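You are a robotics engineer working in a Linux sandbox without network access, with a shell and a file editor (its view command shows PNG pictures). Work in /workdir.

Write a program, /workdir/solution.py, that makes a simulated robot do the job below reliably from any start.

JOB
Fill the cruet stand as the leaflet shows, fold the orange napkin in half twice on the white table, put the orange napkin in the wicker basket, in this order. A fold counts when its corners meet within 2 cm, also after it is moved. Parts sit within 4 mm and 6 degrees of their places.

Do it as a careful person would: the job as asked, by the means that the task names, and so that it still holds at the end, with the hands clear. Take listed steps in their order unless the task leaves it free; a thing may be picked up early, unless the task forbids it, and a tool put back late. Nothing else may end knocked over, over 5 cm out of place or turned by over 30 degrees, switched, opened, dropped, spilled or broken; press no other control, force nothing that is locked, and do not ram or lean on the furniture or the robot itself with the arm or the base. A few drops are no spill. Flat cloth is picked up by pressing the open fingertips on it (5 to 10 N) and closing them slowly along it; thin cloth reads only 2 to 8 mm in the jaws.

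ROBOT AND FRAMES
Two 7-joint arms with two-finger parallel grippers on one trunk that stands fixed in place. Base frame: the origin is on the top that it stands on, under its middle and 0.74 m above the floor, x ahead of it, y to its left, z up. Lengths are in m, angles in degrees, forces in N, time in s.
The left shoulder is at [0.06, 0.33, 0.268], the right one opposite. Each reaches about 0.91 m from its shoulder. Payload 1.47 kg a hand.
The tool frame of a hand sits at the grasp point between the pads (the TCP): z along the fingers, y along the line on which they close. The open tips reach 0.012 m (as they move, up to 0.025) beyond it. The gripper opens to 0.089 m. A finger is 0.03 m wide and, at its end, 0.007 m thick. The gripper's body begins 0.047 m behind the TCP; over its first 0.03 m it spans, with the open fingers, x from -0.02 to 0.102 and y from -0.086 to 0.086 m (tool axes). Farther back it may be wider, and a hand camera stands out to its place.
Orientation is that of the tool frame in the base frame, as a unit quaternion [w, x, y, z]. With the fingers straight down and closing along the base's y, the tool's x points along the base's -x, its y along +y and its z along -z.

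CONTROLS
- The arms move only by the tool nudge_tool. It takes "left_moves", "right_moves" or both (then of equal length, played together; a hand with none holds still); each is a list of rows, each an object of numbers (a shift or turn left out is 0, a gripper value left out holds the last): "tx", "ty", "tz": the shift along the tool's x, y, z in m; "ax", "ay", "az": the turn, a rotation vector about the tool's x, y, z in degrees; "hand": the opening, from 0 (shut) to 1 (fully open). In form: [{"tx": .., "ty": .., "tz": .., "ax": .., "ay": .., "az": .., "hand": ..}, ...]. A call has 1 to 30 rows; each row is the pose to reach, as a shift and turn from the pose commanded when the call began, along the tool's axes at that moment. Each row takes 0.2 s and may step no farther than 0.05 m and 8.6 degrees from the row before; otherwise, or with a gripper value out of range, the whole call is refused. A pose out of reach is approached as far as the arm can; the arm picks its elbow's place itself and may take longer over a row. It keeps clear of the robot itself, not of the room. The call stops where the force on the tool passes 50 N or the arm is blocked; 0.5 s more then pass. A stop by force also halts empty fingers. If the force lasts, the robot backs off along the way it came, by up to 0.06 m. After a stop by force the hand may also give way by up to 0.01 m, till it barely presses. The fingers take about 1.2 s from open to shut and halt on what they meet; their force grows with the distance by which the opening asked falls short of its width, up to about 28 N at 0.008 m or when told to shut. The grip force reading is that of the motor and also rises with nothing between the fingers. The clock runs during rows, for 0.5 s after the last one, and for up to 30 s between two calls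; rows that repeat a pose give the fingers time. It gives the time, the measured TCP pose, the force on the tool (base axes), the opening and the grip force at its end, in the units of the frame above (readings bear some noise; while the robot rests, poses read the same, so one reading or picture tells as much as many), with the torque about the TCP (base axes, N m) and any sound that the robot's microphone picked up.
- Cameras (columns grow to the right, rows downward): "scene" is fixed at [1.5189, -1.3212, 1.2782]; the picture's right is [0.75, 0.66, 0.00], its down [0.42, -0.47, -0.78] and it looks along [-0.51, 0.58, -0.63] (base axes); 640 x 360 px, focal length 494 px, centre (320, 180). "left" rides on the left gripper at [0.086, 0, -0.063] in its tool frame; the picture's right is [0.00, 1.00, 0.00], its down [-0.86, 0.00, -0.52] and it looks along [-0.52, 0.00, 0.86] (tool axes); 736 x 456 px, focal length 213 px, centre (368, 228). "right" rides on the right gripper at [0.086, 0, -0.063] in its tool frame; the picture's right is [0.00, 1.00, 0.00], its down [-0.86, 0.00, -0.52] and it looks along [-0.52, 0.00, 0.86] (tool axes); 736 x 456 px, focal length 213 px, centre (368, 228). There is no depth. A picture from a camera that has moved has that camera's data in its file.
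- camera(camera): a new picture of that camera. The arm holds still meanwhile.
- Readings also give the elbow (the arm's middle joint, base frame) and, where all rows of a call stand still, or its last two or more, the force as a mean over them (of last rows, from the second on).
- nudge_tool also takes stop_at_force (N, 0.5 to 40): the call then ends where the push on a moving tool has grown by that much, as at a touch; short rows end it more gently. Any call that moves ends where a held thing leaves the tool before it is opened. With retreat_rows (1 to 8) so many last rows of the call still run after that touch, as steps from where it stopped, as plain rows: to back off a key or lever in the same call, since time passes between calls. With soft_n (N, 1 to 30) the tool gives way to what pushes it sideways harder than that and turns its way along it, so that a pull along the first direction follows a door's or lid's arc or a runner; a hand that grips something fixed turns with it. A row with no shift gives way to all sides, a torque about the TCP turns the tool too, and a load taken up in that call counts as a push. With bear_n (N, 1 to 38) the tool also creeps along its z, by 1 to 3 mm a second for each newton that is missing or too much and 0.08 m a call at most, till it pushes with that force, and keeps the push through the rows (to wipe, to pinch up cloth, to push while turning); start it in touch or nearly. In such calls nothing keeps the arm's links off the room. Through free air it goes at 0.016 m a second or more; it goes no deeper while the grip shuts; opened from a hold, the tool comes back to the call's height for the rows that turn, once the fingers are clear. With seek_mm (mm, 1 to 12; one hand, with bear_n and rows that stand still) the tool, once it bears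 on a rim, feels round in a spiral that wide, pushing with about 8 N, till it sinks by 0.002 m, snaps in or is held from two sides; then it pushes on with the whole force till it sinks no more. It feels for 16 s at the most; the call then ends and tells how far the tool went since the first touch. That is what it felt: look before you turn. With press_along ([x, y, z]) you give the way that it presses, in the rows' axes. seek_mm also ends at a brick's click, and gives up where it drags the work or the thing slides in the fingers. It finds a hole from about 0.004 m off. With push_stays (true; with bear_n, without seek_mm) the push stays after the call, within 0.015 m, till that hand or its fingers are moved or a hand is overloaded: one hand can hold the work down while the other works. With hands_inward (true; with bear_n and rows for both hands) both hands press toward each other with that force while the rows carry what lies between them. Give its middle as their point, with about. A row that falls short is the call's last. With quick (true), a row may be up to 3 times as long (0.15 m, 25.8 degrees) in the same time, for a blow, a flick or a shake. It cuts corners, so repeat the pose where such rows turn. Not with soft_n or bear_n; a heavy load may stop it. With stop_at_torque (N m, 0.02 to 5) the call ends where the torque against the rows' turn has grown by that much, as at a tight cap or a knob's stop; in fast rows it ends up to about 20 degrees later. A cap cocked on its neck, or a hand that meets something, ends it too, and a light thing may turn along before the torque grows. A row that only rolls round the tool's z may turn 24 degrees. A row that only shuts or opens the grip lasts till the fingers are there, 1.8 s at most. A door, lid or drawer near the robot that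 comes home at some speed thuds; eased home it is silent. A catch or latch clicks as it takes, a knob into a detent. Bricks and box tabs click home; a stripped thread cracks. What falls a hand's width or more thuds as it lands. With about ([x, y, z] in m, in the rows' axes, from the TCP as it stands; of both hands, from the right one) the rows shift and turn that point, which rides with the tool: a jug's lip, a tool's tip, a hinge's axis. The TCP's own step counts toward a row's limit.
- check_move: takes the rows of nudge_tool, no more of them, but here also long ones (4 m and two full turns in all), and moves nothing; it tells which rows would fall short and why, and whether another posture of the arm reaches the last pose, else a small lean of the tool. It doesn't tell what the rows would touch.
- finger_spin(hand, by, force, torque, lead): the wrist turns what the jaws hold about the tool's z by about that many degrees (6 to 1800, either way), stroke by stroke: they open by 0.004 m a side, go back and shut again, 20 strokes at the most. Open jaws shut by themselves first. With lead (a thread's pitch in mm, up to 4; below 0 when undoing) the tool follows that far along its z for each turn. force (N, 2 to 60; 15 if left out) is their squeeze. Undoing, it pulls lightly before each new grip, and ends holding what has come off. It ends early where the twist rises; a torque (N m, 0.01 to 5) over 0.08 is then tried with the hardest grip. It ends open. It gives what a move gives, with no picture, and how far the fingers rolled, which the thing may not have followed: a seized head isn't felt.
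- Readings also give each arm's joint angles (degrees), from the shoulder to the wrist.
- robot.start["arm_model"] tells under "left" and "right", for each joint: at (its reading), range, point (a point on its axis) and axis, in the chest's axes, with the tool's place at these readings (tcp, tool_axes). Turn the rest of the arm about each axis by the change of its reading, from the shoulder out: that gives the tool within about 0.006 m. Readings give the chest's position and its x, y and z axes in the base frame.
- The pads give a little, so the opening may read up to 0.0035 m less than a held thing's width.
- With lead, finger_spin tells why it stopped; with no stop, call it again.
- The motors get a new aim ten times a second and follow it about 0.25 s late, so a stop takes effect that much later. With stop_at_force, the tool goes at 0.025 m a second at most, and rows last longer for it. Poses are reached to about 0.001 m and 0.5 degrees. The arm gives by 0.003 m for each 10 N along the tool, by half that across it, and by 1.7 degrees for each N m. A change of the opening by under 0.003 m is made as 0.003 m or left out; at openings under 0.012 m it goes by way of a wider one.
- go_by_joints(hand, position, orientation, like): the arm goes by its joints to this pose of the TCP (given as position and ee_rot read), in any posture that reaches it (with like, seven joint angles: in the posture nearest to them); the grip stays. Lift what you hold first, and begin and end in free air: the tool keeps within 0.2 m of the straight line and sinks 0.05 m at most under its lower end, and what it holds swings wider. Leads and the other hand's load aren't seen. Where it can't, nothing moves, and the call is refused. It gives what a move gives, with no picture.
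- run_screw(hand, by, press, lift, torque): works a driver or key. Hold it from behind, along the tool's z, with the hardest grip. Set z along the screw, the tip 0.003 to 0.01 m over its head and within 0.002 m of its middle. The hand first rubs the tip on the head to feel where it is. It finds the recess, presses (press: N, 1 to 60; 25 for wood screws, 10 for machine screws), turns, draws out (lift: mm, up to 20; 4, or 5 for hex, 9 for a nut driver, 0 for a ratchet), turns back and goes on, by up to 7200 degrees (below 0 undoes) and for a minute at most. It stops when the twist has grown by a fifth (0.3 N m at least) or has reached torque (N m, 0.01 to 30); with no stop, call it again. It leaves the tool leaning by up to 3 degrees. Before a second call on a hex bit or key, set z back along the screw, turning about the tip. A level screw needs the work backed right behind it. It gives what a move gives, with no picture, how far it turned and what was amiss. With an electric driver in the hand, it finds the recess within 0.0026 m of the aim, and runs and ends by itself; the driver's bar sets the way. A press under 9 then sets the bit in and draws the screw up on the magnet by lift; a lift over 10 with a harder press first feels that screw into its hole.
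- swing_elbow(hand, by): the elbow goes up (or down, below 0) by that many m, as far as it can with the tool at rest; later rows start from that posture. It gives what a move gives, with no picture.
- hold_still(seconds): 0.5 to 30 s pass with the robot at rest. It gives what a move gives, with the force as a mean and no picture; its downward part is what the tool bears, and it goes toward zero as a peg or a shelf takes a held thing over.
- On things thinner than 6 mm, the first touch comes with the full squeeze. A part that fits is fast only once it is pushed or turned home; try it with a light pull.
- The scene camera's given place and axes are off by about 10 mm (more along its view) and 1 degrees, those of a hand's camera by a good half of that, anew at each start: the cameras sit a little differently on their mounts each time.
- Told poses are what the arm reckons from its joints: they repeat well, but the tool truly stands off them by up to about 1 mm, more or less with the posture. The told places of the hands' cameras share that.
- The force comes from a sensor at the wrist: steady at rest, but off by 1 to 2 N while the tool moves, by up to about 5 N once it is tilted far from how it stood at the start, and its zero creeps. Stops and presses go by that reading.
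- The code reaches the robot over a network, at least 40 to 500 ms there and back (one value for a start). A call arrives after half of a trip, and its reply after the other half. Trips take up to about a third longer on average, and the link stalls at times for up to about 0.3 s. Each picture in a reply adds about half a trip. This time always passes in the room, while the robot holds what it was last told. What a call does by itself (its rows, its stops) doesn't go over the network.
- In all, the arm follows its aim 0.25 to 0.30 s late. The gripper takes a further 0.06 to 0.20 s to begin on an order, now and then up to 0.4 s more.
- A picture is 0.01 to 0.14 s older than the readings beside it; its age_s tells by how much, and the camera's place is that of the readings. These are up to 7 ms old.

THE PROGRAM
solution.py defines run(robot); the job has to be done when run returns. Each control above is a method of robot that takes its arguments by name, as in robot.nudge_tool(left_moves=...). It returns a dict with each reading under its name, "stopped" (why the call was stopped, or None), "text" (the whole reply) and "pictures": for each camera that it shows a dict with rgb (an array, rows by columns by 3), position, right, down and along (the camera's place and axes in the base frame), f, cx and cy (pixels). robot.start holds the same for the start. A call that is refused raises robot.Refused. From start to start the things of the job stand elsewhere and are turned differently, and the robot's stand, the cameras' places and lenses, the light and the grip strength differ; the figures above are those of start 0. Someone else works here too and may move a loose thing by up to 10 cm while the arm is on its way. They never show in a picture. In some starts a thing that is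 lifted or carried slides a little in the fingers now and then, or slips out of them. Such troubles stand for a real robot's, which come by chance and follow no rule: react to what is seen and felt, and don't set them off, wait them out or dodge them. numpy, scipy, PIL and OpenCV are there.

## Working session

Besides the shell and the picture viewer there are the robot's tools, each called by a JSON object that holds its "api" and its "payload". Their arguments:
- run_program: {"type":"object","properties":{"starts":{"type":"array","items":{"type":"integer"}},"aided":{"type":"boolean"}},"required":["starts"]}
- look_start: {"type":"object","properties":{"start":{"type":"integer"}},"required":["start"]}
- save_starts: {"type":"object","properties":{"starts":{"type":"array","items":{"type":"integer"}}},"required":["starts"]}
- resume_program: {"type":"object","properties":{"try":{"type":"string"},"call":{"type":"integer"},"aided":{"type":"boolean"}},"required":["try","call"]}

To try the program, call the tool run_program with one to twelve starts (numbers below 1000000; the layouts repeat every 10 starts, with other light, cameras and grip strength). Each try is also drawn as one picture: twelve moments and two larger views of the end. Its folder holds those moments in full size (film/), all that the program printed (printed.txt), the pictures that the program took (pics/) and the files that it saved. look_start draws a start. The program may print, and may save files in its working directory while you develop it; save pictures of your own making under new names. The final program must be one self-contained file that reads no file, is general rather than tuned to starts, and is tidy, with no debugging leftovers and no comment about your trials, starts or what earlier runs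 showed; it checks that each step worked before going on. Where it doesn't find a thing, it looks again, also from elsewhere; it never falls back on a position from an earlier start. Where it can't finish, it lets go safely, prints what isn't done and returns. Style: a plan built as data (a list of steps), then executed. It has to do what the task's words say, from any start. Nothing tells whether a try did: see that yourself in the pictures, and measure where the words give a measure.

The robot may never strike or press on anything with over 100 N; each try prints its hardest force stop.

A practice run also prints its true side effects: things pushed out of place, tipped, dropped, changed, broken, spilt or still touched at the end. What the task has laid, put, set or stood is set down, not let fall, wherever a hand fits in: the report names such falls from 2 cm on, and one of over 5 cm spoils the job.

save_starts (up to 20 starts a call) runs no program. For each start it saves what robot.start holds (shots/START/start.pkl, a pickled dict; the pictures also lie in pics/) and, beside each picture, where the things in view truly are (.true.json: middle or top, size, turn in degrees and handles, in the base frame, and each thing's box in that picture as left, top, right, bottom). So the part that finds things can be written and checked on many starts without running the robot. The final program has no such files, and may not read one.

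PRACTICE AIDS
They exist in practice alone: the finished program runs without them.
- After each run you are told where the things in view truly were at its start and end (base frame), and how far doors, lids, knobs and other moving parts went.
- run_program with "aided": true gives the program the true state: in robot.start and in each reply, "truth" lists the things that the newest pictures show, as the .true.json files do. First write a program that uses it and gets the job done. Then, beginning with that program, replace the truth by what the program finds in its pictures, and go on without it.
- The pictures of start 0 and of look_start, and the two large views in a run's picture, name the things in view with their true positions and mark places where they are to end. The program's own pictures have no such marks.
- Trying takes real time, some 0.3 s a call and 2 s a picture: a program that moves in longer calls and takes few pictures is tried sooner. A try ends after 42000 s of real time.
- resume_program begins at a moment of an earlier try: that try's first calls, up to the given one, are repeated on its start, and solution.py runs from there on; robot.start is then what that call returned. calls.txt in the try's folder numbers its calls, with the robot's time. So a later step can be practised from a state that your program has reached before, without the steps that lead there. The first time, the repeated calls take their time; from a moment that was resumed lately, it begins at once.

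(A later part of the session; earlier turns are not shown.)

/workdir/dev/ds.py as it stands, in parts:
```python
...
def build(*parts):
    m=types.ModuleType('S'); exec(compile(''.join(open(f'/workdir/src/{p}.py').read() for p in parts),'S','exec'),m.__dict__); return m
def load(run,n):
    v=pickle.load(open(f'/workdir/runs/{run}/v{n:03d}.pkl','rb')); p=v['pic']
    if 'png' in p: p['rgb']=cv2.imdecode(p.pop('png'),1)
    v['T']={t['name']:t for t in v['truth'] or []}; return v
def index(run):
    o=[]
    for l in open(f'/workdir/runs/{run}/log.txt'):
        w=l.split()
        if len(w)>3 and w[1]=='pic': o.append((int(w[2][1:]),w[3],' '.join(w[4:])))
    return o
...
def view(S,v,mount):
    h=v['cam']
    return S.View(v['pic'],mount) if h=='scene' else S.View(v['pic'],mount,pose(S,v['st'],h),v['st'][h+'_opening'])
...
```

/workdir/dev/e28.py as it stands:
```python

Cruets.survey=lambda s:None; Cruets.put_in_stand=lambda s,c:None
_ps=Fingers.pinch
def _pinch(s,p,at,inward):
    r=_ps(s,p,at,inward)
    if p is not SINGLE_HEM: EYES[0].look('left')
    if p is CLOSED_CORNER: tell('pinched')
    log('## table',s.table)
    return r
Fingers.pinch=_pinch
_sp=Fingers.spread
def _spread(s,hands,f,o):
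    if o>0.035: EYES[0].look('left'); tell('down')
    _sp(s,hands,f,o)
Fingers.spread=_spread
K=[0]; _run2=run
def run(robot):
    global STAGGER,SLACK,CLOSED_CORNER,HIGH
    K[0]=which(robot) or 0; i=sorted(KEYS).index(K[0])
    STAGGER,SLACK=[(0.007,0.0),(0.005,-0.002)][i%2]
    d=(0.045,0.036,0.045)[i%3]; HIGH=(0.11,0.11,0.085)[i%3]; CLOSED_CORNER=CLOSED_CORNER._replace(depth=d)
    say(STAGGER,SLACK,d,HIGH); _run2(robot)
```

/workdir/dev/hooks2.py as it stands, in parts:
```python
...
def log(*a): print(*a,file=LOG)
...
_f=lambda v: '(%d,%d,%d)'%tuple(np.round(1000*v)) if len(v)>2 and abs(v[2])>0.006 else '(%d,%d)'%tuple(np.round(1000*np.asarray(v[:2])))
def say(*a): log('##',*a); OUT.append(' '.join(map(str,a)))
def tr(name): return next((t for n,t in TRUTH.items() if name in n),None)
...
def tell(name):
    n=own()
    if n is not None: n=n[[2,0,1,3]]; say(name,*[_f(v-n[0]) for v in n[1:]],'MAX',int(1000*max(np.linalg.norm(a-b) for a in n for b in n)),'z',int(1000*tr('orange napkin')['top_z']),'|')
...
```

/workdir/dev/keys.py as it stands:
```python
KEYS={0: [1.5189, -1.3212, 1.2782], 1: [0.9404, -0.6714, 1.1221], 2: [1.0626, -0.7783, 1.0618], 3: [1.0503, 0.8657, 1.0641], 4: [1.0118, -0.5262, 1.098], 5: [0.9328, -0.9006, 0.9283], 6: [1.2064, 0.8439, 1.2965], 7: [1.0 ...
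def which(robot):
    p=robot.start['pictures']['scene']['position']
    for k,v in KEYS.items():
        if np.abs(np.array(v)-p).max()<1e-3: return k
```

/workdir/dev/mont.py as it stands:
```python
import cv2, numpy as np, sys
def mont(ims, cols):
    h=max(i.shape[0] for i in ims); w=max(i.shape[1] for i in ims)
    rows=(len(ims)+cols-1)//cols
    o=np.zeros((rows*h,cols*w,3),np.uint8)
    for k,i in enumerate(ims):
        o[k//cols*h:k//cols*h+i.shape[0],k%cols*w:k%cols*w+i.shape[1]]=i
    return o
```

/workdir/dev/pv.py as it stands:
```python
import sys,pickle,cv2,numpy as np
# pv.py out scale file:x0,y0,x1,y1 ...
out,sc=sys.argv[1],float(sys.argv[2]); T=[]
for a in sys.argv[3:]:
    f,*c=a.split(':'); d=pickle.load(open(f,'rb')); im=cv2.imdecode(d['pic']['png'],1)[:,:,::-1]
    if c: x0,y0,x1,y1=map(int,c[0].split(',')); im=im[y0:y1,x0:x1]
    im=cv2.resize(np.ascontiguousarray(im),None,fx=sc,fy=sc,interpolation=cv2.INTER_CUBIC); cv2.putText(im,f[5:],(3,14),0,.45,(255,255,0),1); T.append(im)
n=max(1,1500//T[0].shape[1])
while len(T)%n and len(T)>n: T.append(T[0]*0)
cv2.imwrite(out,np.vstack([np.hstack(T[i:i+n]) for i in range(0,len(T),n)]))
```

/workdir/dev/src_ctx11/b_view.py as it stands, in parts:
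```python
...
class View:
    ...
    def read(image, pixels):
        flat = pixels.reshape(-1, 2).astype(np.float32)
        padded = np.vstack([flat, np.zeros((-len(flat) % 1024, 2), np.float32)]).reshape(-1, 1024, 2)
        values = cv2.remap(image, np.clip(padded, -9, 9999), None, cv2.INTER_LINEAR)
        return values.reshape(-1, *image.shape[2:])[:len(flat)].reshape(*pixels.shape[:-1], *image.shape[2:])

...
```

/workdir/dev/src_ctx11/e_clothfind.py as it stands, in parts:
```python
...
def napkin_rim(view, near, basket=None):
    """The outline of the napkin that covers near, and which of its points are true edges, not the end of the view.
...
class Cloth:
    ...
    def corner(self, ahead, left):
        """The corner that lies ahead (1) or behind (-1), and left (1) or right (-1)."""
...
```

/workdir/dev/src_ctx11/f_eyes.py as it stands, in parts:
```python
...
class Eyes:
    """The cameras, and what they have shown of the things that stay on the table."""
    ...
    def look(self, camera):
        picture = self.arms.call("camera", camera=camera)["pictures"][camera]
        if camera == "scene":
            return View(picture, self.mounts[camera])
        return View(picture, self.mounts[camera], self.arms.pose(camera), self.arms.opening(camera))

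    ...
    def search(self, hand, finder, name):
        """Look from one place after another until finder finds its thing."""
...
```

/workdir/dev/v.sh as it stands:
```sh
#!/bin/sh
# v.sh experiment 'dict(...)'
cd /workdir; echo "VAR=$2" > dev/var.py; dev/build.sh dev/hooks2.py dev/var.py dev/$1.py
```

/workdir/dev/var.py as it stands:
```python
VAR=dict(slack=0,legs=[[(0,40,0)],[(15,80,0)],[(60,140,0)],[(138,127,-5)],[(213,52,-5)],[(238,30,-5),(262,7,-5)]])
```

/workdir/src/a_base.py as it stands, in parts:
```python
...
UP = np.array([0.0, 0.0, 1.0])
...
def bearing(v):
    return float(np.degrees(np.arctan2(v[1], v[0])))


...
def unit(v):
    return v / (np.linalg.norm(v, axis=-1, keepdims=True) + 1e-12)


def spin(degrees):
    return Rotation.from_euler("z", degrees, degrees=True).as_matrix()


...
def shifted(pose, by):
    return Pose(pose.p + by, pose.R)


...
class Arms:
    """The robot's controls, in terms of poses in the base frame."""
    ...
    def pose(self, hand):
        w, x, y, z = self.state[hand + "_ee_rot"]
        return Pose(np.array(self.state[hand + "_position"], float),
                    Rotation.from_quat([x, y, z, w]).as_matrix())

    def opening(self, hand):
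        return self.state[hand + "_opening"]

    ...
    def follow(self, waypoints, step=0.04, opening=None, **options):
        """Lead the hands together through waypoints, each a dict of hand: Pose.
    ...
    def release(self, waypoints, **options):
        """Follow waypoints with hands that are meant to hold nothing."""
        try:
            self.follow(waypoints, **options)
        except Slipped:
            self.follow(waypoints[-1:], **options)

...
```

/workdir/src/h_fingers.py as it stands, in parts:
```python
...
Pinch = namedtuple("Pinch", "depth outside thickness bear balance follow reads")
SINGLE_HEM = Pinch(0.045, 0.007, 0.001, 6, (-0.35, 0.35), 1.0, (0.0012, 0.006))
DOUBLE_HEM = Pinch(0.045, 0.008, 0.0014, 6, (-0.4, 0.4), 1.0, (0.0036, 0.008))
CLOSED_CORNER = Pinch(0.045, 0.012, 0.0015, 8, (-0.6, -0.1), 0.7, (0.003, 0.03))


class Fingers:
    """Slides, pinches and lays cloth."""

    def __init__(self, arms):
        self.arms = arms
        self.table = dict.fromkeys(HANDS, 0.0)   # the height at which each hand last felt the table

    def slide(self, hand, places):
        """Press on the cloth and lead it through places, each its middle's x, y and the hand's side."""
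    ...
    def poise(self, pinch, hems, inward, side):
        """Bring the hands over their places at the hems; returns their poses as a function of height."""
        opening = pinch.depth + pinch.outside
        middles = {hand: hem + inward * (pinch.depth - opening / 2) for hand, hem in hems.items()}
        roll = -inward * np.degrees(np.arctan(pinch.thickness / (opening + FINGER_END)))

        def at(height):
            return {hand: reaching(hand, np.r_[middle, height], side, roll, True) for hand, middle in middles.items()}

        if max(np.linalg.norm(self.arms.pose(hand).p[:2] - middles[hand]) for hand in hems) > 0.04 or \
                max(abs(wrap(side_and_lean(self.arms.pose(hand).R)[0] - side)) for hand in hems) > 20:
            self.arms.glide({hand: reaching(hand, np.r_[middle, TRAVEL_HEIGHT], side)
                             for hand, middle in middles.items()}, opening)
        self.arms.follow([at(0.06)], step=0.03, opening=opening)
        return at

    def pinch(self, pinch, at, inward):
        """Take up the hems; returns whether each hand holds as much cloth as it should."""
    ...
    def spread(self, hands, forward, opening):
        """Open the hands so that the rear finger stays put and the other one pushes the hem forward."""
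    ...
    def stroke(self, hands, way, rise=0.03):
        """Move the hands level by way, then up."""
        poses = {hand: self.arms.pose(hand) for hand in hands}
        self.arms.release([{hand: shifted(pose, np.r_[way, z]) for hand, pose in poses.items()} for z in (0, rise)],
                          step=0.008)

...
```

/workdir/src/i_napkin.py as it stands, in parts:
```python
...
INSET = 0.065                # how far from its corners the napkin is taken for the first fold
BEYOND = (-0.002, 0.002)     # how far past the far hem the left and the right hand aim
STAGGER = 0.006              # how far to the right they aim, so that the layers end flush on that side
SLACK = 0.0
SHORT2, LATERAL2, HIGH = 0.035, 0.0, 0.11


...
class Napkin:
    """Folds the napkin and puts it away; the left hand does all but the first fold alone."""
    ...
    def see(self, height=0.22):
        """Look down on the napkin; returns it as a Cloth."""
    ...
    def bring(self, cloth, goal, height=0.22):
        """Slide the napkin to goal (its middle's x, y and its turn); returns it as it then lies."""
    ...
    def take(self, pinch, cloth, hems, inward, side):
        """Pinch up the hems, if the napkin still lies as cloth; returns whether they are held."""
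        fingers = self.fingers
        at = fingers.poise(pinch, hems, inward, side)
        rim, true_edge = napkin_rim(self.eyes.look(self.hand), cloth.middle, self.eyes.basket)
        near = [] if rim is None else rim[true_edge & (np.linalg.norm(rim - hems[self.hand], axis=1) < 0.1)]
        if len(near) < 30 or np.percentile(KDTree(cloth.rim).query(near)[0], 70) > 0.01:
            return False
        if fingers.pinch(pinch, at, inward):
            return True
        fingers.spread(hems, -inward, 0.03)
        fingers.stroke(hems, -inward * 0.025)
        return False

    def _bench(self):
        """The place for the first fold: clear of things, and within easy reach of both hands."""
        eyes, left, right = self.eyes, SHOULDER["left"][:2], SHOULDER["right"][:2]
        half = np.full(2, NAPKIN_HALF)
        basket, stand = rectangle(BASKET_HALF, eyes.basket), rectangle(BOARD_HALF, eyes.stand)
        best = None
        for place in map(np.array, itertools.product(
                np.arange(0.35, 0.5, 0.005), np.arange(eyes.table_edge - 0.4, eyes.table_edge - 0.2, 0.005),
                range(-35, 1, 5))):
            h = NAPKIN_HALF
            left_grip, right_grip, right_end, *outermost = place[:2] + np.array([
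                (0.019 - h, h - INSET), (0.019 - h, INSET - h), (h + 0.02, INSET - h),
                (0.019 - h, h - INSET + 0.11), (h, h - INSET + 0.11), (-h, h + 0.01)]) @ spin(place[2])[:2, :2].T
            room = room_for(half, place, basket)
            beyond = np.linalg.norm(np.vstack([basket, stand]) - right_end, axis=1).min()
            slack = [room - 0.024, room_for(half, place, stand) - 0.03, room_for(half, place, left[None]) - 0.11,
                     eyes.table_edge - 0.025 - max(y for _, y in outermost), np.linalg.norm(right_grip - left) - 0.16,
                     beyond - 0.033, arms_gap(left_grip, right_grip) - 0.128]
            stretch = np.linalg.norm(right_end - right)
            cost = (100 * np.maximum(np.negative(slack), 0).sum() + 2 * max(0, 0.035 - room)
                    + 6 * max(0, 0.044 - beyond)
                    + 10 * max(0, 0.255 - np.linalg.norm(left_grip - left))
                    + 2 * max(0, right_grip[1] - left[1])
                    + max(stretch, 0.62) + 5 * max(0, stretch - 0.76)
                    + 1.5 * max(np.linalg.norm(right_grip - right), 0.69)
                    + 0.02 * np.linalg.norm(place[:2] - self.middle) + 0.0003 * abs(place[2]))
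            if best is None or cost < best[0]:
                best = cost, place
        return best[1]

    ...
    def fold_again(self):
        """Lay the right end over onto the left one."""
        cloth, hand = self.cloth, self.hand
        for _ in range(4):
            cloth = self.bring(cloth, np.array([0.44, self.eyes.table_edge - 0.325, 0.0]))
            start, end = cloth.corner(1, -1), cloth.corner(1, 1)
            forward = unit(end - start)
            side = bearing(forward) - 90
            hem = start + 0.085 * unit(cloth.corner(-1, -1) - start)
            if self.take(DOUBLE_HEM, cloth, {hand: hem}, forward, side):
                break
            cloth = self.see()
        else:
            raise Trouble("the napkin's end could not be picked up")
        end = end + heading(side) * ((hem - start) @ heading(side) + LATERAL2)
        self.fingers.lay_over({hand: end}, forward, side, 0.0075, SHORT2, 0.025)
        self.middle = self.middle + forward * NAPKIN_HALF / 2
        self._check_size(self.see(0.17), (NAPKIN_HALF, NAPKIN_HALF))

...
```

{"api": "resume_program", "payload": {"try": "037_start13", "call": 50, "aided": true}}

```text
start 13: the program ran to its end; ended at 123 s after 20 calls; force stops 0; side effects: basket napkin is still touched; picture: runs/040_start13/film.png
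truly, at the start (base frame, m): cruet stand middle [0.466, 0.052, 0.082], turned 91.0 degrees; table oil bottle middle [0.665, -0.168, 0.068], turned 87.0 degrees; green sauce bottle middle [0.755, -0.174, 0.068], turned 87.0 degrees; table vinegar bottle middle [0.575, -0.163, 0.068], turned 87.0 degrees; table salt shaker middle [0.626, -0.241, 0.037], turned 87.0 degrees; table pepper shaker middle [0.766, -0.249, 0.037], turned 87.0 degrees; table paprika shaker middle [0.556, -0.237, 0.037], turned 87.0 degrees; toothpick holder middle [0.696, -0.245, 0.037], turned 87.0 degrees; orange napkin middle [0.645, 0.561, 0.0], its own corners [[0.838, 0.402, 0.001], [0.802, 0.743, 0.001], [0.461, 0.714, 0.001], [0.497, 0.372, 0.001]], 100% lying open; white table top [0.39, 0.175, 0.0], turned 90.0 degrees; wicker basket inside top [0.71, 0.126, 0.004], turned 93.0 degrees; cruet leaflet middle [0.258, -0.163, 0.133], turned 97.0 degrees
truly, at the end (base frame, m): cruet stand middle [0.466, 0.052, 0.082], turned 91.0 degrees; table oil bottle middle [0.665, -0.168, 0.068], turned 87.0 degrees; green sauce bottle middle [0.755, -0.174, 0.068], turned 87.0 degrees; table vinegar bottle middle [0.575, -0.163, 0.068], turned 87.0 degrees; table salt shaker middle [0.626, -0.241, 0.037], turned 87.0 degrees; table pepper shaker middle [0.766, -0.249, 0.037], turned 87.0 degrees; table paprika shaker middle [0.556, -0.237, 0.037], turned 87.0 degrees; toothpick holder middle [0.696, -0.245, 0.037], turned 87.0 degrees; orange napkin middle [0.485, 0.371, 0.004], its own corners [[0.512, 0.183, 0.001], [0.577, 0.52, 0.001], [0.543, 0.522, 0.003], [0.481, 0.221, 0.023]], 44% lying open; white table top [0.39, 0.175, 0.0], turned 90.0 degrees; wicker basket inside top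 [0.71, 0.126, 0.004], turned 93.0 degrees; wicker basket middle [0.71, 0.126, 0.019], turned 93.0 degrees
truly, parts that move: burger press plunger slides from 0 (shut) to 85 (open) mm: -0 at the start, -0 to -0 on the way, -0 at the end; salad spinner basket turns from 0 (shut) to 360 (open) degrees: -0 at the start, -0 to -0 on the way, -0 at the end; salad spinner lid turns from 0 (shut) to 105 (open) degrees: -0 at the start, -0 to -0 on the way, -0 at the end
{'slack': 0, 'legs': [[(0, 40, 0)], [(15, 80, 0)], [(60, 140, 0)], [(138, 127, -5)], [(213, 52, -5)], [(238, 30, -5), (262, 7, -5)]]}
pinched bot (0,0) (0,0) R (-304,30,21) L (-322,-15)
[[0.513, 0.19, 0.001], [0.601, 0.522, 0.001], [0.286, 0.59, 0.001], [0.227, 0.297, 0.022]]
{'left': array([0.31243102, 0.53361163]), 'right': array([0.25352209, 0.33764793])}
[(0, 40, 0)] bot (-7,-3) (-2,-3) R (-301,28,55) L (-305,-1,22)
[(15, 80, 0)] bot (-12,-5) (-10,-5) R (-280,30,95) L (-282,1,62)
[(60, 140, 0)] bot (-18,-7) (-19,-7) R (-231,34,155) L (-226,5,122)
[(138, 127, -5)] bot (-18,-8) (-20,-7) R (-151,28,140) L (-149,-1,109)
[(213, 52, -5)] bot (-18,-8) (-20,-7) R (-77,26,62) L (-75,-2,34)
[(238, 30, -5), (262, 7, -5)] bot (1,-7) (-23,-8) R (-40,29,22) L (-33,-7)
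```

```bash
cd /workdir; for d in runs/037_start*; do echo -n "${d:14}: "; grep -B30 -m1 "fold_once/take" $d/log.txt | grep "## see" | tail -1 | sed 's/edge.*//' | cut -c8-; grep "## mounts" $d/log.txt | sed "s/.*'left'//" ; done; cat dev/t7.py | head -40
```

```text
0: [0.399 0.255] -23.8 [0.353 0.346] ['(0,5)', '(1,3)', '(-1,2)', '(3,-2)'] 
: [2.7, -2.5, 0.4, -1.5, -4.2, 16.8], 'right': [-2.5, -0.2, 9.6, -4.8, -9.4, 3.6]} [ 0.48465276 -0.14649696 -0.72013574] (0,-1)
1: [0.399 0.33 ] -24.7 [0.351 0.344] ['(-1,4)', '(3,0)', '(-4,1)', '(0,-6)'] 
: [3.4, 1.4, 11.9, -8.5, -8.5, 6.1], 'right': [2.2, 1.9, -3.1, -3.3, -8.0, 16.1]} [ 0.48213432 -0.04655848 -0.84030133] (-3,-2)
12: [0.409 0.188] -23.3 [0.351 0.345] ['(0,2)', '(0,0)', '(-2,1)', '(-1,-3)'] 
: [-0.8, -1.8, 1.7, -9.2, -10.7, 4.2], 'right': [-0.1, -1.3, -4.1, -0.3, -5.1, 8.2]} [ 0.48490989 -0.24988657  0.05546312] (0,-1)
13: [0.399 0.405] -16.1 [0.347 0.342] ['(6,3)', '(7,-6)', '(1,-1)', '(1,-6)'] 
: [-2.9, -1.2, 17.8, -9.7, -4.0, 9.3], 'right': [-3.7, -1.4, -6.0, 0.5, 2.1, -8.7]} [0.46589947 0.0515383  0.85950953] (0,0)
2: [0.404 0.128] -24.0 [0.353 0.345] ['(1,1)', '(2,-1)', '(0,0)', '(1,-2)'] 
: [2.6, 4.5, 4.0, -1.5, -2.4, -5.4], 'right': [4.5, -5.5, 1.8, -8.6, 4.4, 17.8]} [ 0.4851917  -0.24992849  0.2227697 ] (0,-1)
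3: [0.395 0.408] -15.0 [0.35  0.345] ['(2,3)', '(1,-1)', '(0,3)', '(0,-1)'] 
: [-0.2, -5.4, -1.6, -6.5, -0.0, -4.7], 'right': [-3.4, 2.6, 2.7, -6.2, -4.4, 7.0]} [0.46580948 0.05164445 0.28492231] (0,0)
4: [0.4   0.378] -18.9 [0.35  0.342] ['(3,2)', '(5,-5)', '(1,1)', '(1,-4)'] 
: [-6.7, -4.1, -1.2, 5.0, 9.0, 4.1], 'right': [-1.9, -2.3, 6.2, -4.1, -6.1, -3.3]} [0.48459003 0.00469202 0.32643103] (0,0)
5: [0.395 0.289] -28.6 [0.35  0.343] ['(3,0)', '(2,-3)', '(0,1)', '(-1,-2)'] 
: [1.4, 3.5, 12.2, 8.4, 19.3, 1.1], 'right': [3.2, 2.0, -3.8, 4.7, -0.7, -2.6]} [ 0.48492548 -0.09581574  0.40057041] (0,-1)
6: [0.394 0.261] -21.7 [0.348 0.344] ['(3,1)', '(2,-3)', '(0,0)', '(-1,-3)'] 
: [-3.3, -2.8, 8.3, -2.2, 8.9, 9.8], 'right': [3.9, -2.5, 3.7, 3.9, 4.2, -8.4]} [ 0.48555157 -0.14536442 -0.36306943] (1,0)
7: [0.405 0.248] -23.6 [0.349 0.342] ['(1,1)', '(0,-1)', '(0,2)', '(1,-1)'] 
: [-9.8, -1.0, 9.3, -1.4, 1.5, -5.1], 'right': [-1.2, -1.7, 4.5, -3.9, -4.1, 4.2]} [ 0.48529117 -0.14503432 -0.20564017] (0,0)
8: [0.4   0.184] -26.2 [0.349 0.344] ['(0,1)', '(1,-2)', '(0,2)', '(-1,-2)'] 
: [3.2, -7.2, -1.7, -3.5, 10.1, -7.2], 'right': [-5.0, 3.8, -11.3, -9.2, -0.2, 10.8]} [ 0.47116841 -0.24207055 -1.66251376] (-1,0)
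9: [0.414 0.185] -22.9 [0.352 0.344] ['(1,0)', '(-1,-3)', '(1,2)', '(-3,-1)'] 
: [8.1, -4.4, -0.0, 0.8, 0.8, -7.8], 'right': [4.2, -1.3, 0.7, -5.3, 2.6, -4.7]} [ 0.46408588 -0.23589973  1.55533258] (0,0)
from ds import *
S=build('a_base','b_view','c_find','d_cruetfind')
import collections,copy
np.set_printoptions(precision=1,suppress=True,linewidth=200)
R=collections.defaultdict(list); rng=np.random.default_rng(0)
for s in (0,1,3,4,5,6,8,9,12,13):
  run=f'029_start{s}'; cal=collections.defaultdict(list); M={'left':np.zeros(6),'right':np.zeros(6)}
  for n,c,t in index(run):
    if t=='calibrate/_calibrate' and len(cal[c])<3:
        v=load(run,n); cal[c].append(view(S,v,M[c]))
        if len(cal[c])==3:
            st=[x for k,x in v['T'].items() if 'cruet stand' in k and 'leaflet' not in k][0]
            p=S.fit_mount(cal[c]); print(s,c,None if p is None else (p-np.r_[st['centre'][:2],st['yaw']-90])*[1000,1000,1],M[c]*1000,end='; ' if c=='right' else '\n')
    if t.startswith('put_in_stand') and t.endswith(('_carry','_leave')):
        v=load(run,n); V=view(S,v,v['mount']); T=v['T']
        st=[x for k,x in T.items() if 'cruet stand' in k and 'leaflet' not in k][0]
        name=t.split(':')[1].split('/')[0]; k=[c.name.split()[0] for c in S.LEAFLET].index(name)
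        true=np.r_[st['centre'][:2],st['yaw']-90]; carry='_carry' in t
        if carry:
            V.hide_cruet(S.LEAFLET[k].kind,S.ring_of(S.LEAFLET[k],true,.06)+[0,0,.033]); c0=V.clear.copy(); out=[]
            for d in (0,.006,.012,.03,.056):
                V.clear=c0.copy(); g=true+[*(d*S.heading(rng.choice([0,90,180,270,45,135]))),0]
                for c in S.LEAFLET[:k]: V.hide_cruet(c.kind,S.ring_of(c,g))
                p,share=S.fit_lines([V],S.stand_lines,g,(3,2,1.5)); out+=[100*share if d==0 or np.linalg.norm((p-g)[:2])<.003 else 0]
            R['carry',name].append(out)
        else:
            p=S.spot_stand(V); q=None if p is None else S.fit_stand(V,p,S.LEAFLET[:k+1])
            R['leave',name].append([999 if x is None else 1000*np.linalg.norm((x-true)[:2])+abs(x[2]-true[2]) for x in (p,q)])
for k,a in sorted(R.items(),key=lambda i:i[0][0]):
    a=np.array(a); print(k,len(a),'min',a.min(0),'med',np.median(a,0),'max',a.max(0))
```

```bash
cd /workdir && cat dev/ds.py; cat > dev/t19.py <<'E'
from ds import *
import glob,re,sys
S=build('a_base','b_view','c_find','d_cruetfind','e_clothfind')
for d in sorted(glob.glob(f'/workdir/runs/{sys.argv[1]}_start*')):
    run=os.path.basename(d); out=[]; O=re.findall(r'## o (.*)',open(d+'/log.txt').read()); i=0
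    for n,c,t in index(run):
        if not t.endswith('/take'): continue
        v=load(run,n); V=view(S,v,v['mount']); st=v['st']; w,x,y,z=st[c+'_ee_rot']; R=S.Rotation.from_quat([x,y,z,w]).as_matrix(); tip=np.array(st[c+'_position'])+S.TIP*R[:,2]
        N=[x for k,x in v['T'].items() if 'napkin' in k and 'orange' in k][0]; B=[x for k,x in v['T'].items() if 'basket inside' in k]
        b=np.r_[B[0]['top'][:2],B[0]['yaw']-90] if B else np.array([2,2,0.])
        rim,ok=S.napkin_rim(V,np.array(N['centre'][:2]),b); inward=S.unit(R[:2,1]); inward*=np.sign((np.array(N['centre'][:2])-tip[:2])@inward)
        q=(rim-tip[:2])@np.c_[inward,[-inward[1],inward[0]]]; m=ok&(abs(q[:,1])<.015)&(abs(q[:,0])<.045)
        out.append('%s %.1f(%d,%.0f)>%s'%(t[5:7],1000*(st[c+'_opening']/2-(np.median(q[m,0]) if 'basket' not in t else q[m,0].min())),m.sum(),1000*np.ptp(q[m,0]),O[i].strip() if i<len(O) else '')); i+=1
    print(run[9:],*out,sep=' | ')
E
cd dev && python t19.py 037
```

```text
import sys,glob,pickle,types; sys.path.insert(0,'/workdir/dev')
import numpy as np, cv2
from mont import mont
def build(*parts):
    m=types.ModuleType('S'); exec(compile(''.join(open(f'/workdir/src/{p}.py').read() for p in parts),'S','exec'),m.__dict__); return m
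def load(run,n):
    v=pickle.load(open(f'/workdir/runs/{run}/v{n:03d}.pkl','rb')); p=v['pic']
    if 'png' in p: p['rgb']=cv2.imdecode(p.pop('png'),1)
    v['T']={t['name']:t for t in v['truth'] or []}; return v
def index(run):
    o=[]
    for l in open(f'/workdir/runs/{run}/log.txt'):
        w=l.split()
        if len(w)>3 and w[1]=='pic': o.append((int(w[2][1:]),w[3],' '.join(w[4:])))
    return o
def pose(S,st,h):
    w,x,y,z=st[h+'_ee_rot']; return S.Pose(np.array(st[h+'_position']),S.Rotation.from_quat([x,y,z,w]).as_matrix())
def view(S,v,mount):
    h=v['cam']
    return S.View(v['pic'],mount) if h=='scene' else S.View(v['pic'],mount,pose(S,v['st'],h),v['st'][h+'_opening'])
def start(s): return pickle.load(open(f'/workdir/shots/{s}/start.pkl','rb'))
def start_views(S,s,mounts=None):
    st=start(s); return {c:view(S,{'pic':st['pictures'][c],'cam':c,'st':st},(mounts or {}).get(c,np.zeros(6))) for c in ('left','scene','right')}
def truth(s):
    import json; d={}
    for c in ['scene','left','right']:
        for t in json.load(open(f'/workdir/shots/{s}/pics/000_{c}.true.json'))['things']: d[t['name']]=t
    return d
def show(V,z=1,flip=True):
    i=np.clip(V.tone*200,0,255).astype(np.uint8)[...,::-1].copy(); return cv2.resize(i,None,fx=z,fy=z,interpolation=cv2.INTER_CUBIC)Traceback (most recent call last):
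  File "/workdir/dev/t19.py", line 5, in <module>
    run=os.path.basename(d); out=[]; O=re.findall(r'## o (.*)',open(d+'/log.txt').read()); i=0
        ^^
NameError: name 'os' is not defined. Did you forget to import 'os'?
```

```bash
cd /workdir/dev && sed -i 's/^import glob,re,sys/import glob,re,sys,os/' t19.py && python t19.py 037
```

```text
0 | on 43.7(28,2)>2.0 2.0 | ag 40.9(30,1)>4.0 | n_ 41.3(30,12)>3.2
1 | on 45.8(28,1)>2.1 2.1 | ag 41.6(30,2)>3.8 | n_ 33.3(31,8)>3.5
12 | on 46.0(28,1)>2.0 2.5 | ag 39.6(30,1)>4.0 | n_ 40.3(33,12)>3.5
13 | on 53.6(29,1)>2.1 2.1 | ag 54.7(31,7)>10.4 BAD | ag 48.5(30,4)>2.9 BAD | ag 43.9(30,3)>10.4 BAD | ag 42.0(30,5)>10.8 BAD
2 | on 46.1(28,1)>1.9 1.9 | ag 39.2(30,2)>4.3 | n_ 40.8(34,13)>3.6
3 | on 47.5(29,1)>2.3 2.3 | ag 41.2(30,2)>8.6 BAD | ag 39.9(30,2)>2.3 BAD | ag 40.8(30,1)>2.7 BAD | ag 37.6(31,2)>2.3 BAD
4 | on 51.0(28,2)>2.5 2.0 | ag 39.3(30,2)>3.5 BAD | ag 36.1(30,2)>4.0 | n_ 31.2(32,14)>2.7 BAD | n_ 33.4(31,12)>3.5
5 | on 47.5(27,2)>1.9 1.9 | ag 42.1(30,2)>11.2 BAD | ag 38.7(30,1)>9.6 BAD | ag 40.8(30,1)>4.0 | n_ 40.8(32,15)>2.9 BAD | n_ 38.8(30,12)>2.9 BAD | n_ 41.2(30,12)>4.0
6 | on 45.7(28,2)>2.4 2.4 | ag 39.6(30,2)>7.7 | n_ 40.6(32,14)>4.0
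7 | on 49.3(28,2)>2.4 2.4 | ag 38.9(30,2)>3.6 | n_ 29.8(32,13)>3.6
8 | on 48.1(26,1)>1.9 2.4 | ag 40.6(30,2)>4.1 | n_ 40.1(32,15)>3.2
9 | on 46.8(28,2)>2.4 2.4 | ag 41.9(30,2)>2.4 BAD | ag 41.0(30,1)>2.7 BAD | ag 40.2(30,1)>3.2 BAD | ag 38.2(30,1)>2.7 BAD
```

```bash
cd /workdir && python - <<'E'
import glob,re,numpy as np,json
for d in sorted(glob.glob('runs/037_start*')):
    T=open(d+'/log.txt').read().split('\n')
    k=[i for i,l in enumerate(T) if 'fold_again/lay_over' in l]
    if not k: continue
    a=[l for l in T[:k[0]] if l.startswith('## see')][-1]; b=[l for l in T[k[-1]:] if l.startswith('## see')][0]
    a,b=(np.array(json.loads(l.split('own')[1]))*1000 for l in (a,b))
    P=[np.array(json.loads(re.search(r'L\d+ (\[[^]]*\])',T[i]).group(1)))*1000 for i in k]
    print(d[14:],'grip',(P[0][:2]-a[2,:2]).round(),'down',(P[3]-np.r_[a[3,:2],25]).round(),'Lbot moved',(b[3]-a[3])[:2],'Ltop',(b[1]-a[1])[:2],'Rbot rel down',(b[2]-P[3])[:2].round(),'Rtop',(b[0]-P[3])[:2].round())
E
python dev/pv.py view/a.png 1.0 $(for s in 0 1 7 8 2 5; do n=$(grep -A14 "fold_again/lay_over/stroke" runs/037_start$s/log.txt | grep -m1 -o "pic v[0-9]*" | cut -c5-); echo runs/037_start$s/$n.pkl:130,20,620,380; done)
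```

```text
0 grip [-84.  49.] down [-79. -33.   8.] Lbot moved [  2. -12.] Ltop [  2. -11.] Rbot rel down [84. 36.] Rtop [80. 42.]
1 grip [-88.  48.] down [-81. -34.   7.] Lbot moved [ 1. -6.] Ltop [ 1. -6.] Rbot rel down [86. 40.] Rtop [85. 44.]
12 grip [-86.  50.] down [-84. -36.   7.] Lbot moved [ -1. -11.] Ltop [ -1. -10.] Rbot rel down [84. 36.] Rtop [77. 42.]
2 grip [-84.  50.] down [-83. -36.   8.] Lbot moved [ 0. -8.] Ltop [ 1. -8.] Rbot rel down [79. 42.] Rtop [69. 48.]
4 grip [-83.  48.] down [-83. -36.   8.] Lbot moved [ 0. -8.] Ltop [-1. -8.] Rbot rel down [88. 36.] Rtop [76. 43.]
5 grip [-83.  50.] down [-85. -33.   9.] Lbot moved [ 0. -3.] Ltop [ 0. -3.] Rbot rel down [81. 39.] Rtop [75. 47.]
6 grip [-84.  49.] down [-84. -36.   8.] Lbot moved [ 0. -6.] Ltop [-1. -6.] Rbot rel down [79. 42.] Rtop [71. 44.]
7 grip [-85.  49.] down [-86. -32.   9.] Lbot moved [-3. -8.] Ltop [-2. -8.] Rbot rel down [77. 55.] Rtop [70. 51.]
8 grip [-85.  51.] down [-86. -36.   8.] Lbot moved [  1. -14.] Ltop [  0. -13.] Rbot rel down [83. 38.] Rtop [71. 42.]
```

View /workdir/view/a.png

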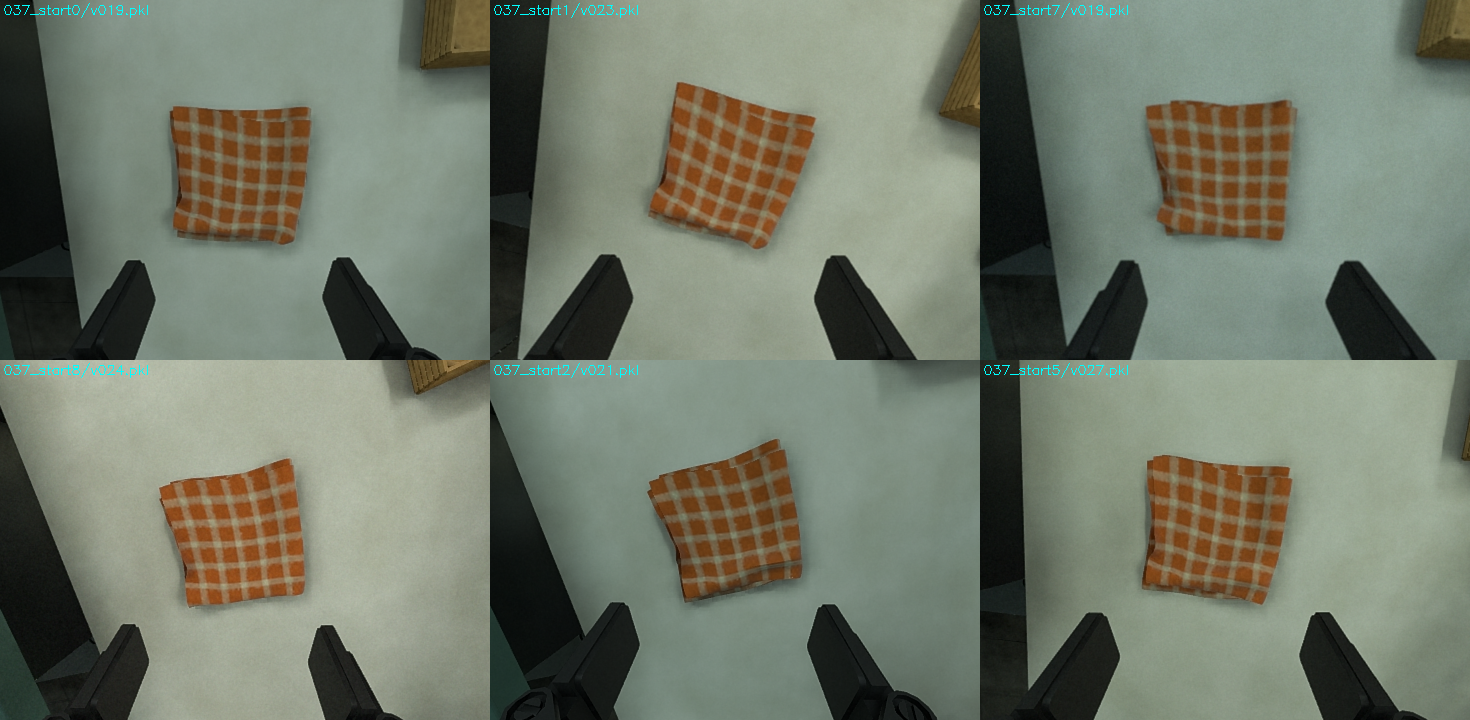

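```bash
cd /workdir && python - <<'E'
p='src/i_napkin.py'; s=open(p).read()
a=s.index("        at = fingers.poise(pinch, hems, inward, side)"); b=s.index("        if fingers.pinch(pinch, at, inward)")
s=s[:a]+'''        fingers.poise(pinch, hems, inward, side)
        hems = {hand: self._hem_close_up(hand, cloth, hem, inward) for hand, hem in hems.items()}
        if any(hem is None for hem in hems.values()):
            return False
        at = fingers.poise(pinch, hems, inward, side)
'''+s[b:]
s=s.replace('''    def _bench(self):''','''    def _hem_close_up(self, hand, cloth, hem, inward):
        """Where the hem is, as seen from just above it; None if the napkin has been moved."""
        rim, true_edge = napkin_rim(self.eyes.look(hand), cloth.middle, self.eyes.basket)
        near = [] if rim is None else rim[true_edge & (np.linalg.norm(rim - hem, axis=1) < 0.1)]
        if len(near) < 30 or np.percentile(KDTree(cloth.rim).query(near)[0], 70) > 0.012:
            return None
        depth, aside = ((near - hem) @ spin(bearing(inward))[:2, :2]).T
        depth = depth[np.abs(aside) < 0.02]
        return hem + inward * np.percentile(depth, 10) if len(depth) > 10 else None

    def _bench(self):''')
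s=s.replace("BEYOND = (-0.002, 0.002)","BEYOND = (0.0, 0.005)").replace("STAGGER = 0.006","STAGGER = 0.009").replace("0.035, 0.0, 0.11","0.05, 0.0, 0.11")
open(p,'w').write(s)
p='src/h_fingers.py'; s=open(p).read()
s=s.replace("Pinch(0.045, 0.007,","Pinch(0.0465, 0.006,").replace("Pinch(0.045, 0.008, 0.0014","Pinch(0.041, 0.008, 0.0014").replace("Pinch(0.045, 0.012, 0.0015, 8, (-0.6, -0.1), 0.7, (0.003, 0.03))","Pinch(0.035, 0.014, 0.0015, 8, (-0.6, -0.1), 0.7, (0.0015, 0.03))")
s=s.replace('''        self.arms.follow([at(0.06)], step=0.03, opening=opening)
        return at
''','''        self.arms.follow([at(0.06)], step=0.03, opening=opening)
        return at
''')
open(p,'w').write(s)
E
grep -E "fold_again/(take$|take/poise|bring/see)" runs/037_start9/log.txt | cut -c1-80 | head -8; grep -E "fold_again/(take$|take/poise|bring/see)" runs/037_start12/log.txt | cut -c1-80 | head -8
cat > dev/e31.py <<'E'

def setup(robot,run_dir):
    arms=Arms(robot); eyes=Eyes(arms); eyes.mounts['left'][:]=np.array(VAR['mount'])/1000; eyes.basket=np.array(VAR['basket']); eyes.table_edge=VAR['basket'][1]+.6; eyes.stand=np.array([.47,VAR['basket'][1]-.13,0])
    N=Napkin(arms,eyes); N.middle=np.array(VAR['mid']); return arms,eyes,N
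def run(robot):
    arms,eyes,N=setup(robot,0); F=N.fingers; h='left'
    for d,at,bear,bal,t,out in VAR['scan']:
        cloth=N.see(0.17); C=np.array(tr('orange napkin')['own_corners']); C=C[np.argsort(C[:,1])[:2]]; top=int(C[1,2]>C[0,2] or C[1,2]==C[0,2] and C[1,1]>C[0,1])
        start,end=cloth.corner(1,-1),cloth.corner(1,1); fw=unit(end-start); side=bearing(fw)-90; hem=start+at/1000*unit(cloth.corner(-1,-1)-start)
        P=Pinch(d/1000,out/1000,t/1000,bear,bal,1.0,(0,1)); N.take(P,cloth,{h:hem},fw,side); o=arms.opening(h)
        now=arms.pose(h); arms.release([{h:shifted(now,UP*0.035)},{h:shifted(now,np.r_[fw*.015,0.075])}],step=0.01); eyes.look(h)
        D=np.array(tr('orange napkin')['own_corners']); D=D[np.argsort(D[:,1])[:2]]
        print((d,at,bear,bal,t),'in',_f(C[top]-C[1-top]),'o %.1f %.1f'%(1000*o,1000*arms.opening(h)),'z',(D[:,2]*1000).round(),'gap',int(1000*np.linalg.norm(D[0]-D[1])))
        arms.release([{h:shifted(now,UP*0.035)},{h:now}],step=0.01); F.spread([h],-fw,0.03); F.stroke([h],-fw*0.025)
E
dev/v.sh e31 'dict(mount=[8.1, -4.4, -0.0, 0.8, 0.8, -7.8],basket=[0.706,-0.089,-2],mid=[.44,.14],scan=[(46,85,6,(-.4,.4),1.4,8),(50,85,6,(-.4,.4),1.4,8),(44,85,10,(-.8,-.35),1.0,8),(41,110,6,(-.4,.4),1.4,8),(41,50,6,(-.4,.4),1.4,8),(36,85,6,(-.4,.4),1.4,10)])'
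```

```text
78 145.8 fold_again/bring/see/look_down/rise   L3 [0.4387, 0.1475, 0.2054] F[-0.
79 148.0 fold_again/bring/see/look_down/glide   L8 [0.3969, 0.1684, 0.2479] F[0.
80 pic v017 left fold_again/bring/see/look_down
81 150.4 fold_again/take/poise/glide   L8 [0.4351, -0.0083, 0.2047] F[0.0, -0.2,
82 151.8 fold_again/take/poise   L4 [0.4338, -0.0076, 0.0855] F[0.0, -0.3, 0.0] 
83 pic v018 left fold_again/take
102 180.6 fold_again/bring/see/look_down/rise   L3 [0.4386, 0.1473, 0.2055] F[-0
103 182.8 fold_again/bring/see/look_down/glide   L8 [0.3961, 0.1678, 0.2475] F[0
73 157.9 fold_again/bring/see/look_down/rise   L4 [0.4384, 0.1495, 0.2047] F[0.1
74 160.3 fold_again/bring/see/look_down/glide   L8 [0.3964, 0.1709, 0.2484] F[0.
75 pic v016 left fold_again/bring/see/look_down
76 163.2 fold_again/take/poise/glide   L8 [0.435, -0.0089, 0.2049] F[0.1, 0.4, 0
77 164.8 fold_again/take/poise   L4 [0.4356, -0.0085, 0.0856] F[0.0, 0.2, -0.1] 
78 pic v017 left fold_again/take
```

{"api": "resume_program", "payload": {"try": "037_start9", "call": 79, "aided": true}}

```text
start 9: the program ran to its end; ended at 327 s after 113 calls; force stops 0; side effects: none; picture: runs/041_start9/film.png
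truly, at the start (base frame, m): cruet stand middle [0.464, -0.236, 0.082], turned 92.0 degrees; table oil bottle middle [0.669, -0.44, 0.068], turned 94.0 degrees; green sauce bottle middle [0.759, -0.433, 0.068], turned 94.0 degrees; table vinegar bottle middle [0.579, -0.446, 0.068], turned 94.0 degrees; table salt shaker middle [0.639, -0.517, 0.037], turned 94.0 degrees; table pepper shaker middle [0.779, -0.507, 0.037], turned 94.0 degrees; table paprika shaker middle [0.57, -0.522, 0.037], turned 94.0 degrees; toothpick holder middle [0.709, -0.512, 0.037], turned 94.0 degrees; orange napkin middle [0.611, 0.243, 0.0], its own corners [[0.772, 0.051, 0.001], [0.798, 0.394, 0.001], [0.458, 0.427, 0.001], [0.432, 0.084, 0.001]], 100% lying open; white table top [0.39, -0.125, 0.0], turned 90.0 degrees; wicker basket inside top [0.706, -0.089, 0.004], turned 88.0 degrees; cruet leaflet middle [0.261, -0.465, 0.133], turned 93.0 degrees
truly, at the end (base frame, m): cruet stand middle [0.464, -0.24, 0.082], turned 92.0 degrees; table oil bottle middle [0.669, -0.44, 0.068], turned 94.0 degrees; green sauce bottle middle [0.759, -0.433, 0.068], turned 94.0 degrees; table vinegar bottle middle [0.579, -0.446, 0.068], turned 94.0 degrees; table salt shaker middle [0.639, -0.517, 0.037], turned 94.0 degrees; table pepper shaker middle [0.779, -0.507, 0.037], turned 94.0 degrees; table paprika shaker middle [0.57, -0.522, 0.037], turned 94.0 degrees; toothpick holder middle [0.709, -0.512, 0.037], turned 94.0 degrees; orange napkin middle [0.437, 0.047, 0.003], its own corners [[0.496, -0.126, 0.002], [0.522, 0.209, 0.001], [0.519, 0.213, 0.001], [0.511, -0.121, 0.018]], 51% lying open; white table top [0.39, -0.125, 0.0], turned 90.0 degrees; wicker basket inside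 top [0.706, -0.089, 0.004], turned 88.0 degrees; wicker basket middle [0.706, -0.089, 0.019], turned 88.0 degrees; cruet leaflet middle [0.261, -0.465, 0.133], turned 93.0 degrees; brown cruet tray middle [0.671, -0.473, 0.006], turned 94.0 degrees
truly, parts that move: burger press plunger slides from 0 (shut) to 85 (open) mm: -0 at the start, -0 to -0 on the way, -0 at the end; salad spinner basket turns from 0 (shut) to 360 (open) degrees: -0 at the start, -0 to -0 on the way, -0 at the end; salad spinner lid turns from 0 (shut) to 105 (open) degrees: -0 at the start, -0 to -0 on the way, -0 at the end
(46, 85, 6, (-0.4, 0.4), 1.4) in (-1,10,9) o 12.0 12.0 z [ 1. 69.] gap 79
(50, 85, 6, (-0.4, 0.4), 1.4) in (-8,9,7) o 12.4 12.4 z [ 1. 85.] gap 92
(44, 85, 10, (-0.8, -0.35), 1.0) in (-7,5) o 10.8 10.4 z [ 1. 80.] gap 87
(41, 110, 6, (-0.4, 0.4), 1.4) in (-11,9) o 7.2 7.2 z [25. 41.] gap 22
(41, 50, 6, (-0.4, 0.4), 1.4) in (3,9) o 2.7 2.7 z [101.  78.] gap 23
(36, 85, 6, (-0.4, 0.4), 1.4) in (31,-5,13) o 10.0 10.0 z [ 69. 108.] gap 47
```

```bash
cd /workdir; python - <<'E'
p='src/i_napkin.py'; s=open(p).read()
s=s.replace('''        cloth, hand = self.cloth, self.hand
        for _ in range(4):
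            cloth = self.bring(cloth, np.array([0.44''','''        cloth, hand = self.cloth, self.hand
        for inset in INSETS2:
            cloth = self.bring(cloth, np.array([0.44''')
s=s.replace("hem = start + 0.085 * unit","hem = start + inset * unit")
s=s.replace("SLACK = 0.0\n","SLACK = 0.0\nINSETS2 = (0.09, 0.11, 0.11, 0.125, 0.09)\n")
open(p,'w').write(s)
p='src/h_fingers.py'; s=open(p).read()
s=s.replace('''        """Move the hands level by way, then up."""
        poses = {hand: self.arms.pose(hand) for hand in hands}
        self.arms.release([{hand: shifted(pose, np.r_[way, z]) for hand, pose in poses.items()} for z in (0, rise)],
                          step=0.008)''','''        """Brush the standing hems over: level along way, then up."""
        poses = {hand: self.arms.pose(hand) for hand in hands}
        self.arms.release([{hand: shifted(pose, np.r_[way * share, z]) for hand, pose in poses.items()}
                           for share, z in ((0, HOP), (0.55, HOP), (1, 0), (1, rise))], step=0.008)''')
s=s.replace("class Fingers:","HOP = 0.005\n\n\nclass Fingers:")
open(p,'w').write(s)
E
python - <<'E'
p='/workdir/dev/e28.py'; s=open(p).read()
a=s.index("    global")
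s=s[:a]+'''    global HOP,INSETS2,CLOSED_CORNER
    K[0]=which(robot) or 0; i=sorted(KEYS).index(K[0])
    HOP=(0.0,0.005)[i%2]; INSETS2=((0.085,0.1)[(i//2)%2],)+INSETS2[1:]
    say(HOP,INSETS2[0]); _run2(robot)
'''
s=s.replace("    if p is CLOSED_CORNER: tell('pinched')\n","").replace("; tell('down')","")
open(p,'w').write(s)
E
dev/build.sh dev/hooks2.py dev/keys.py dev/e28.py
```

```text
(no output)
```

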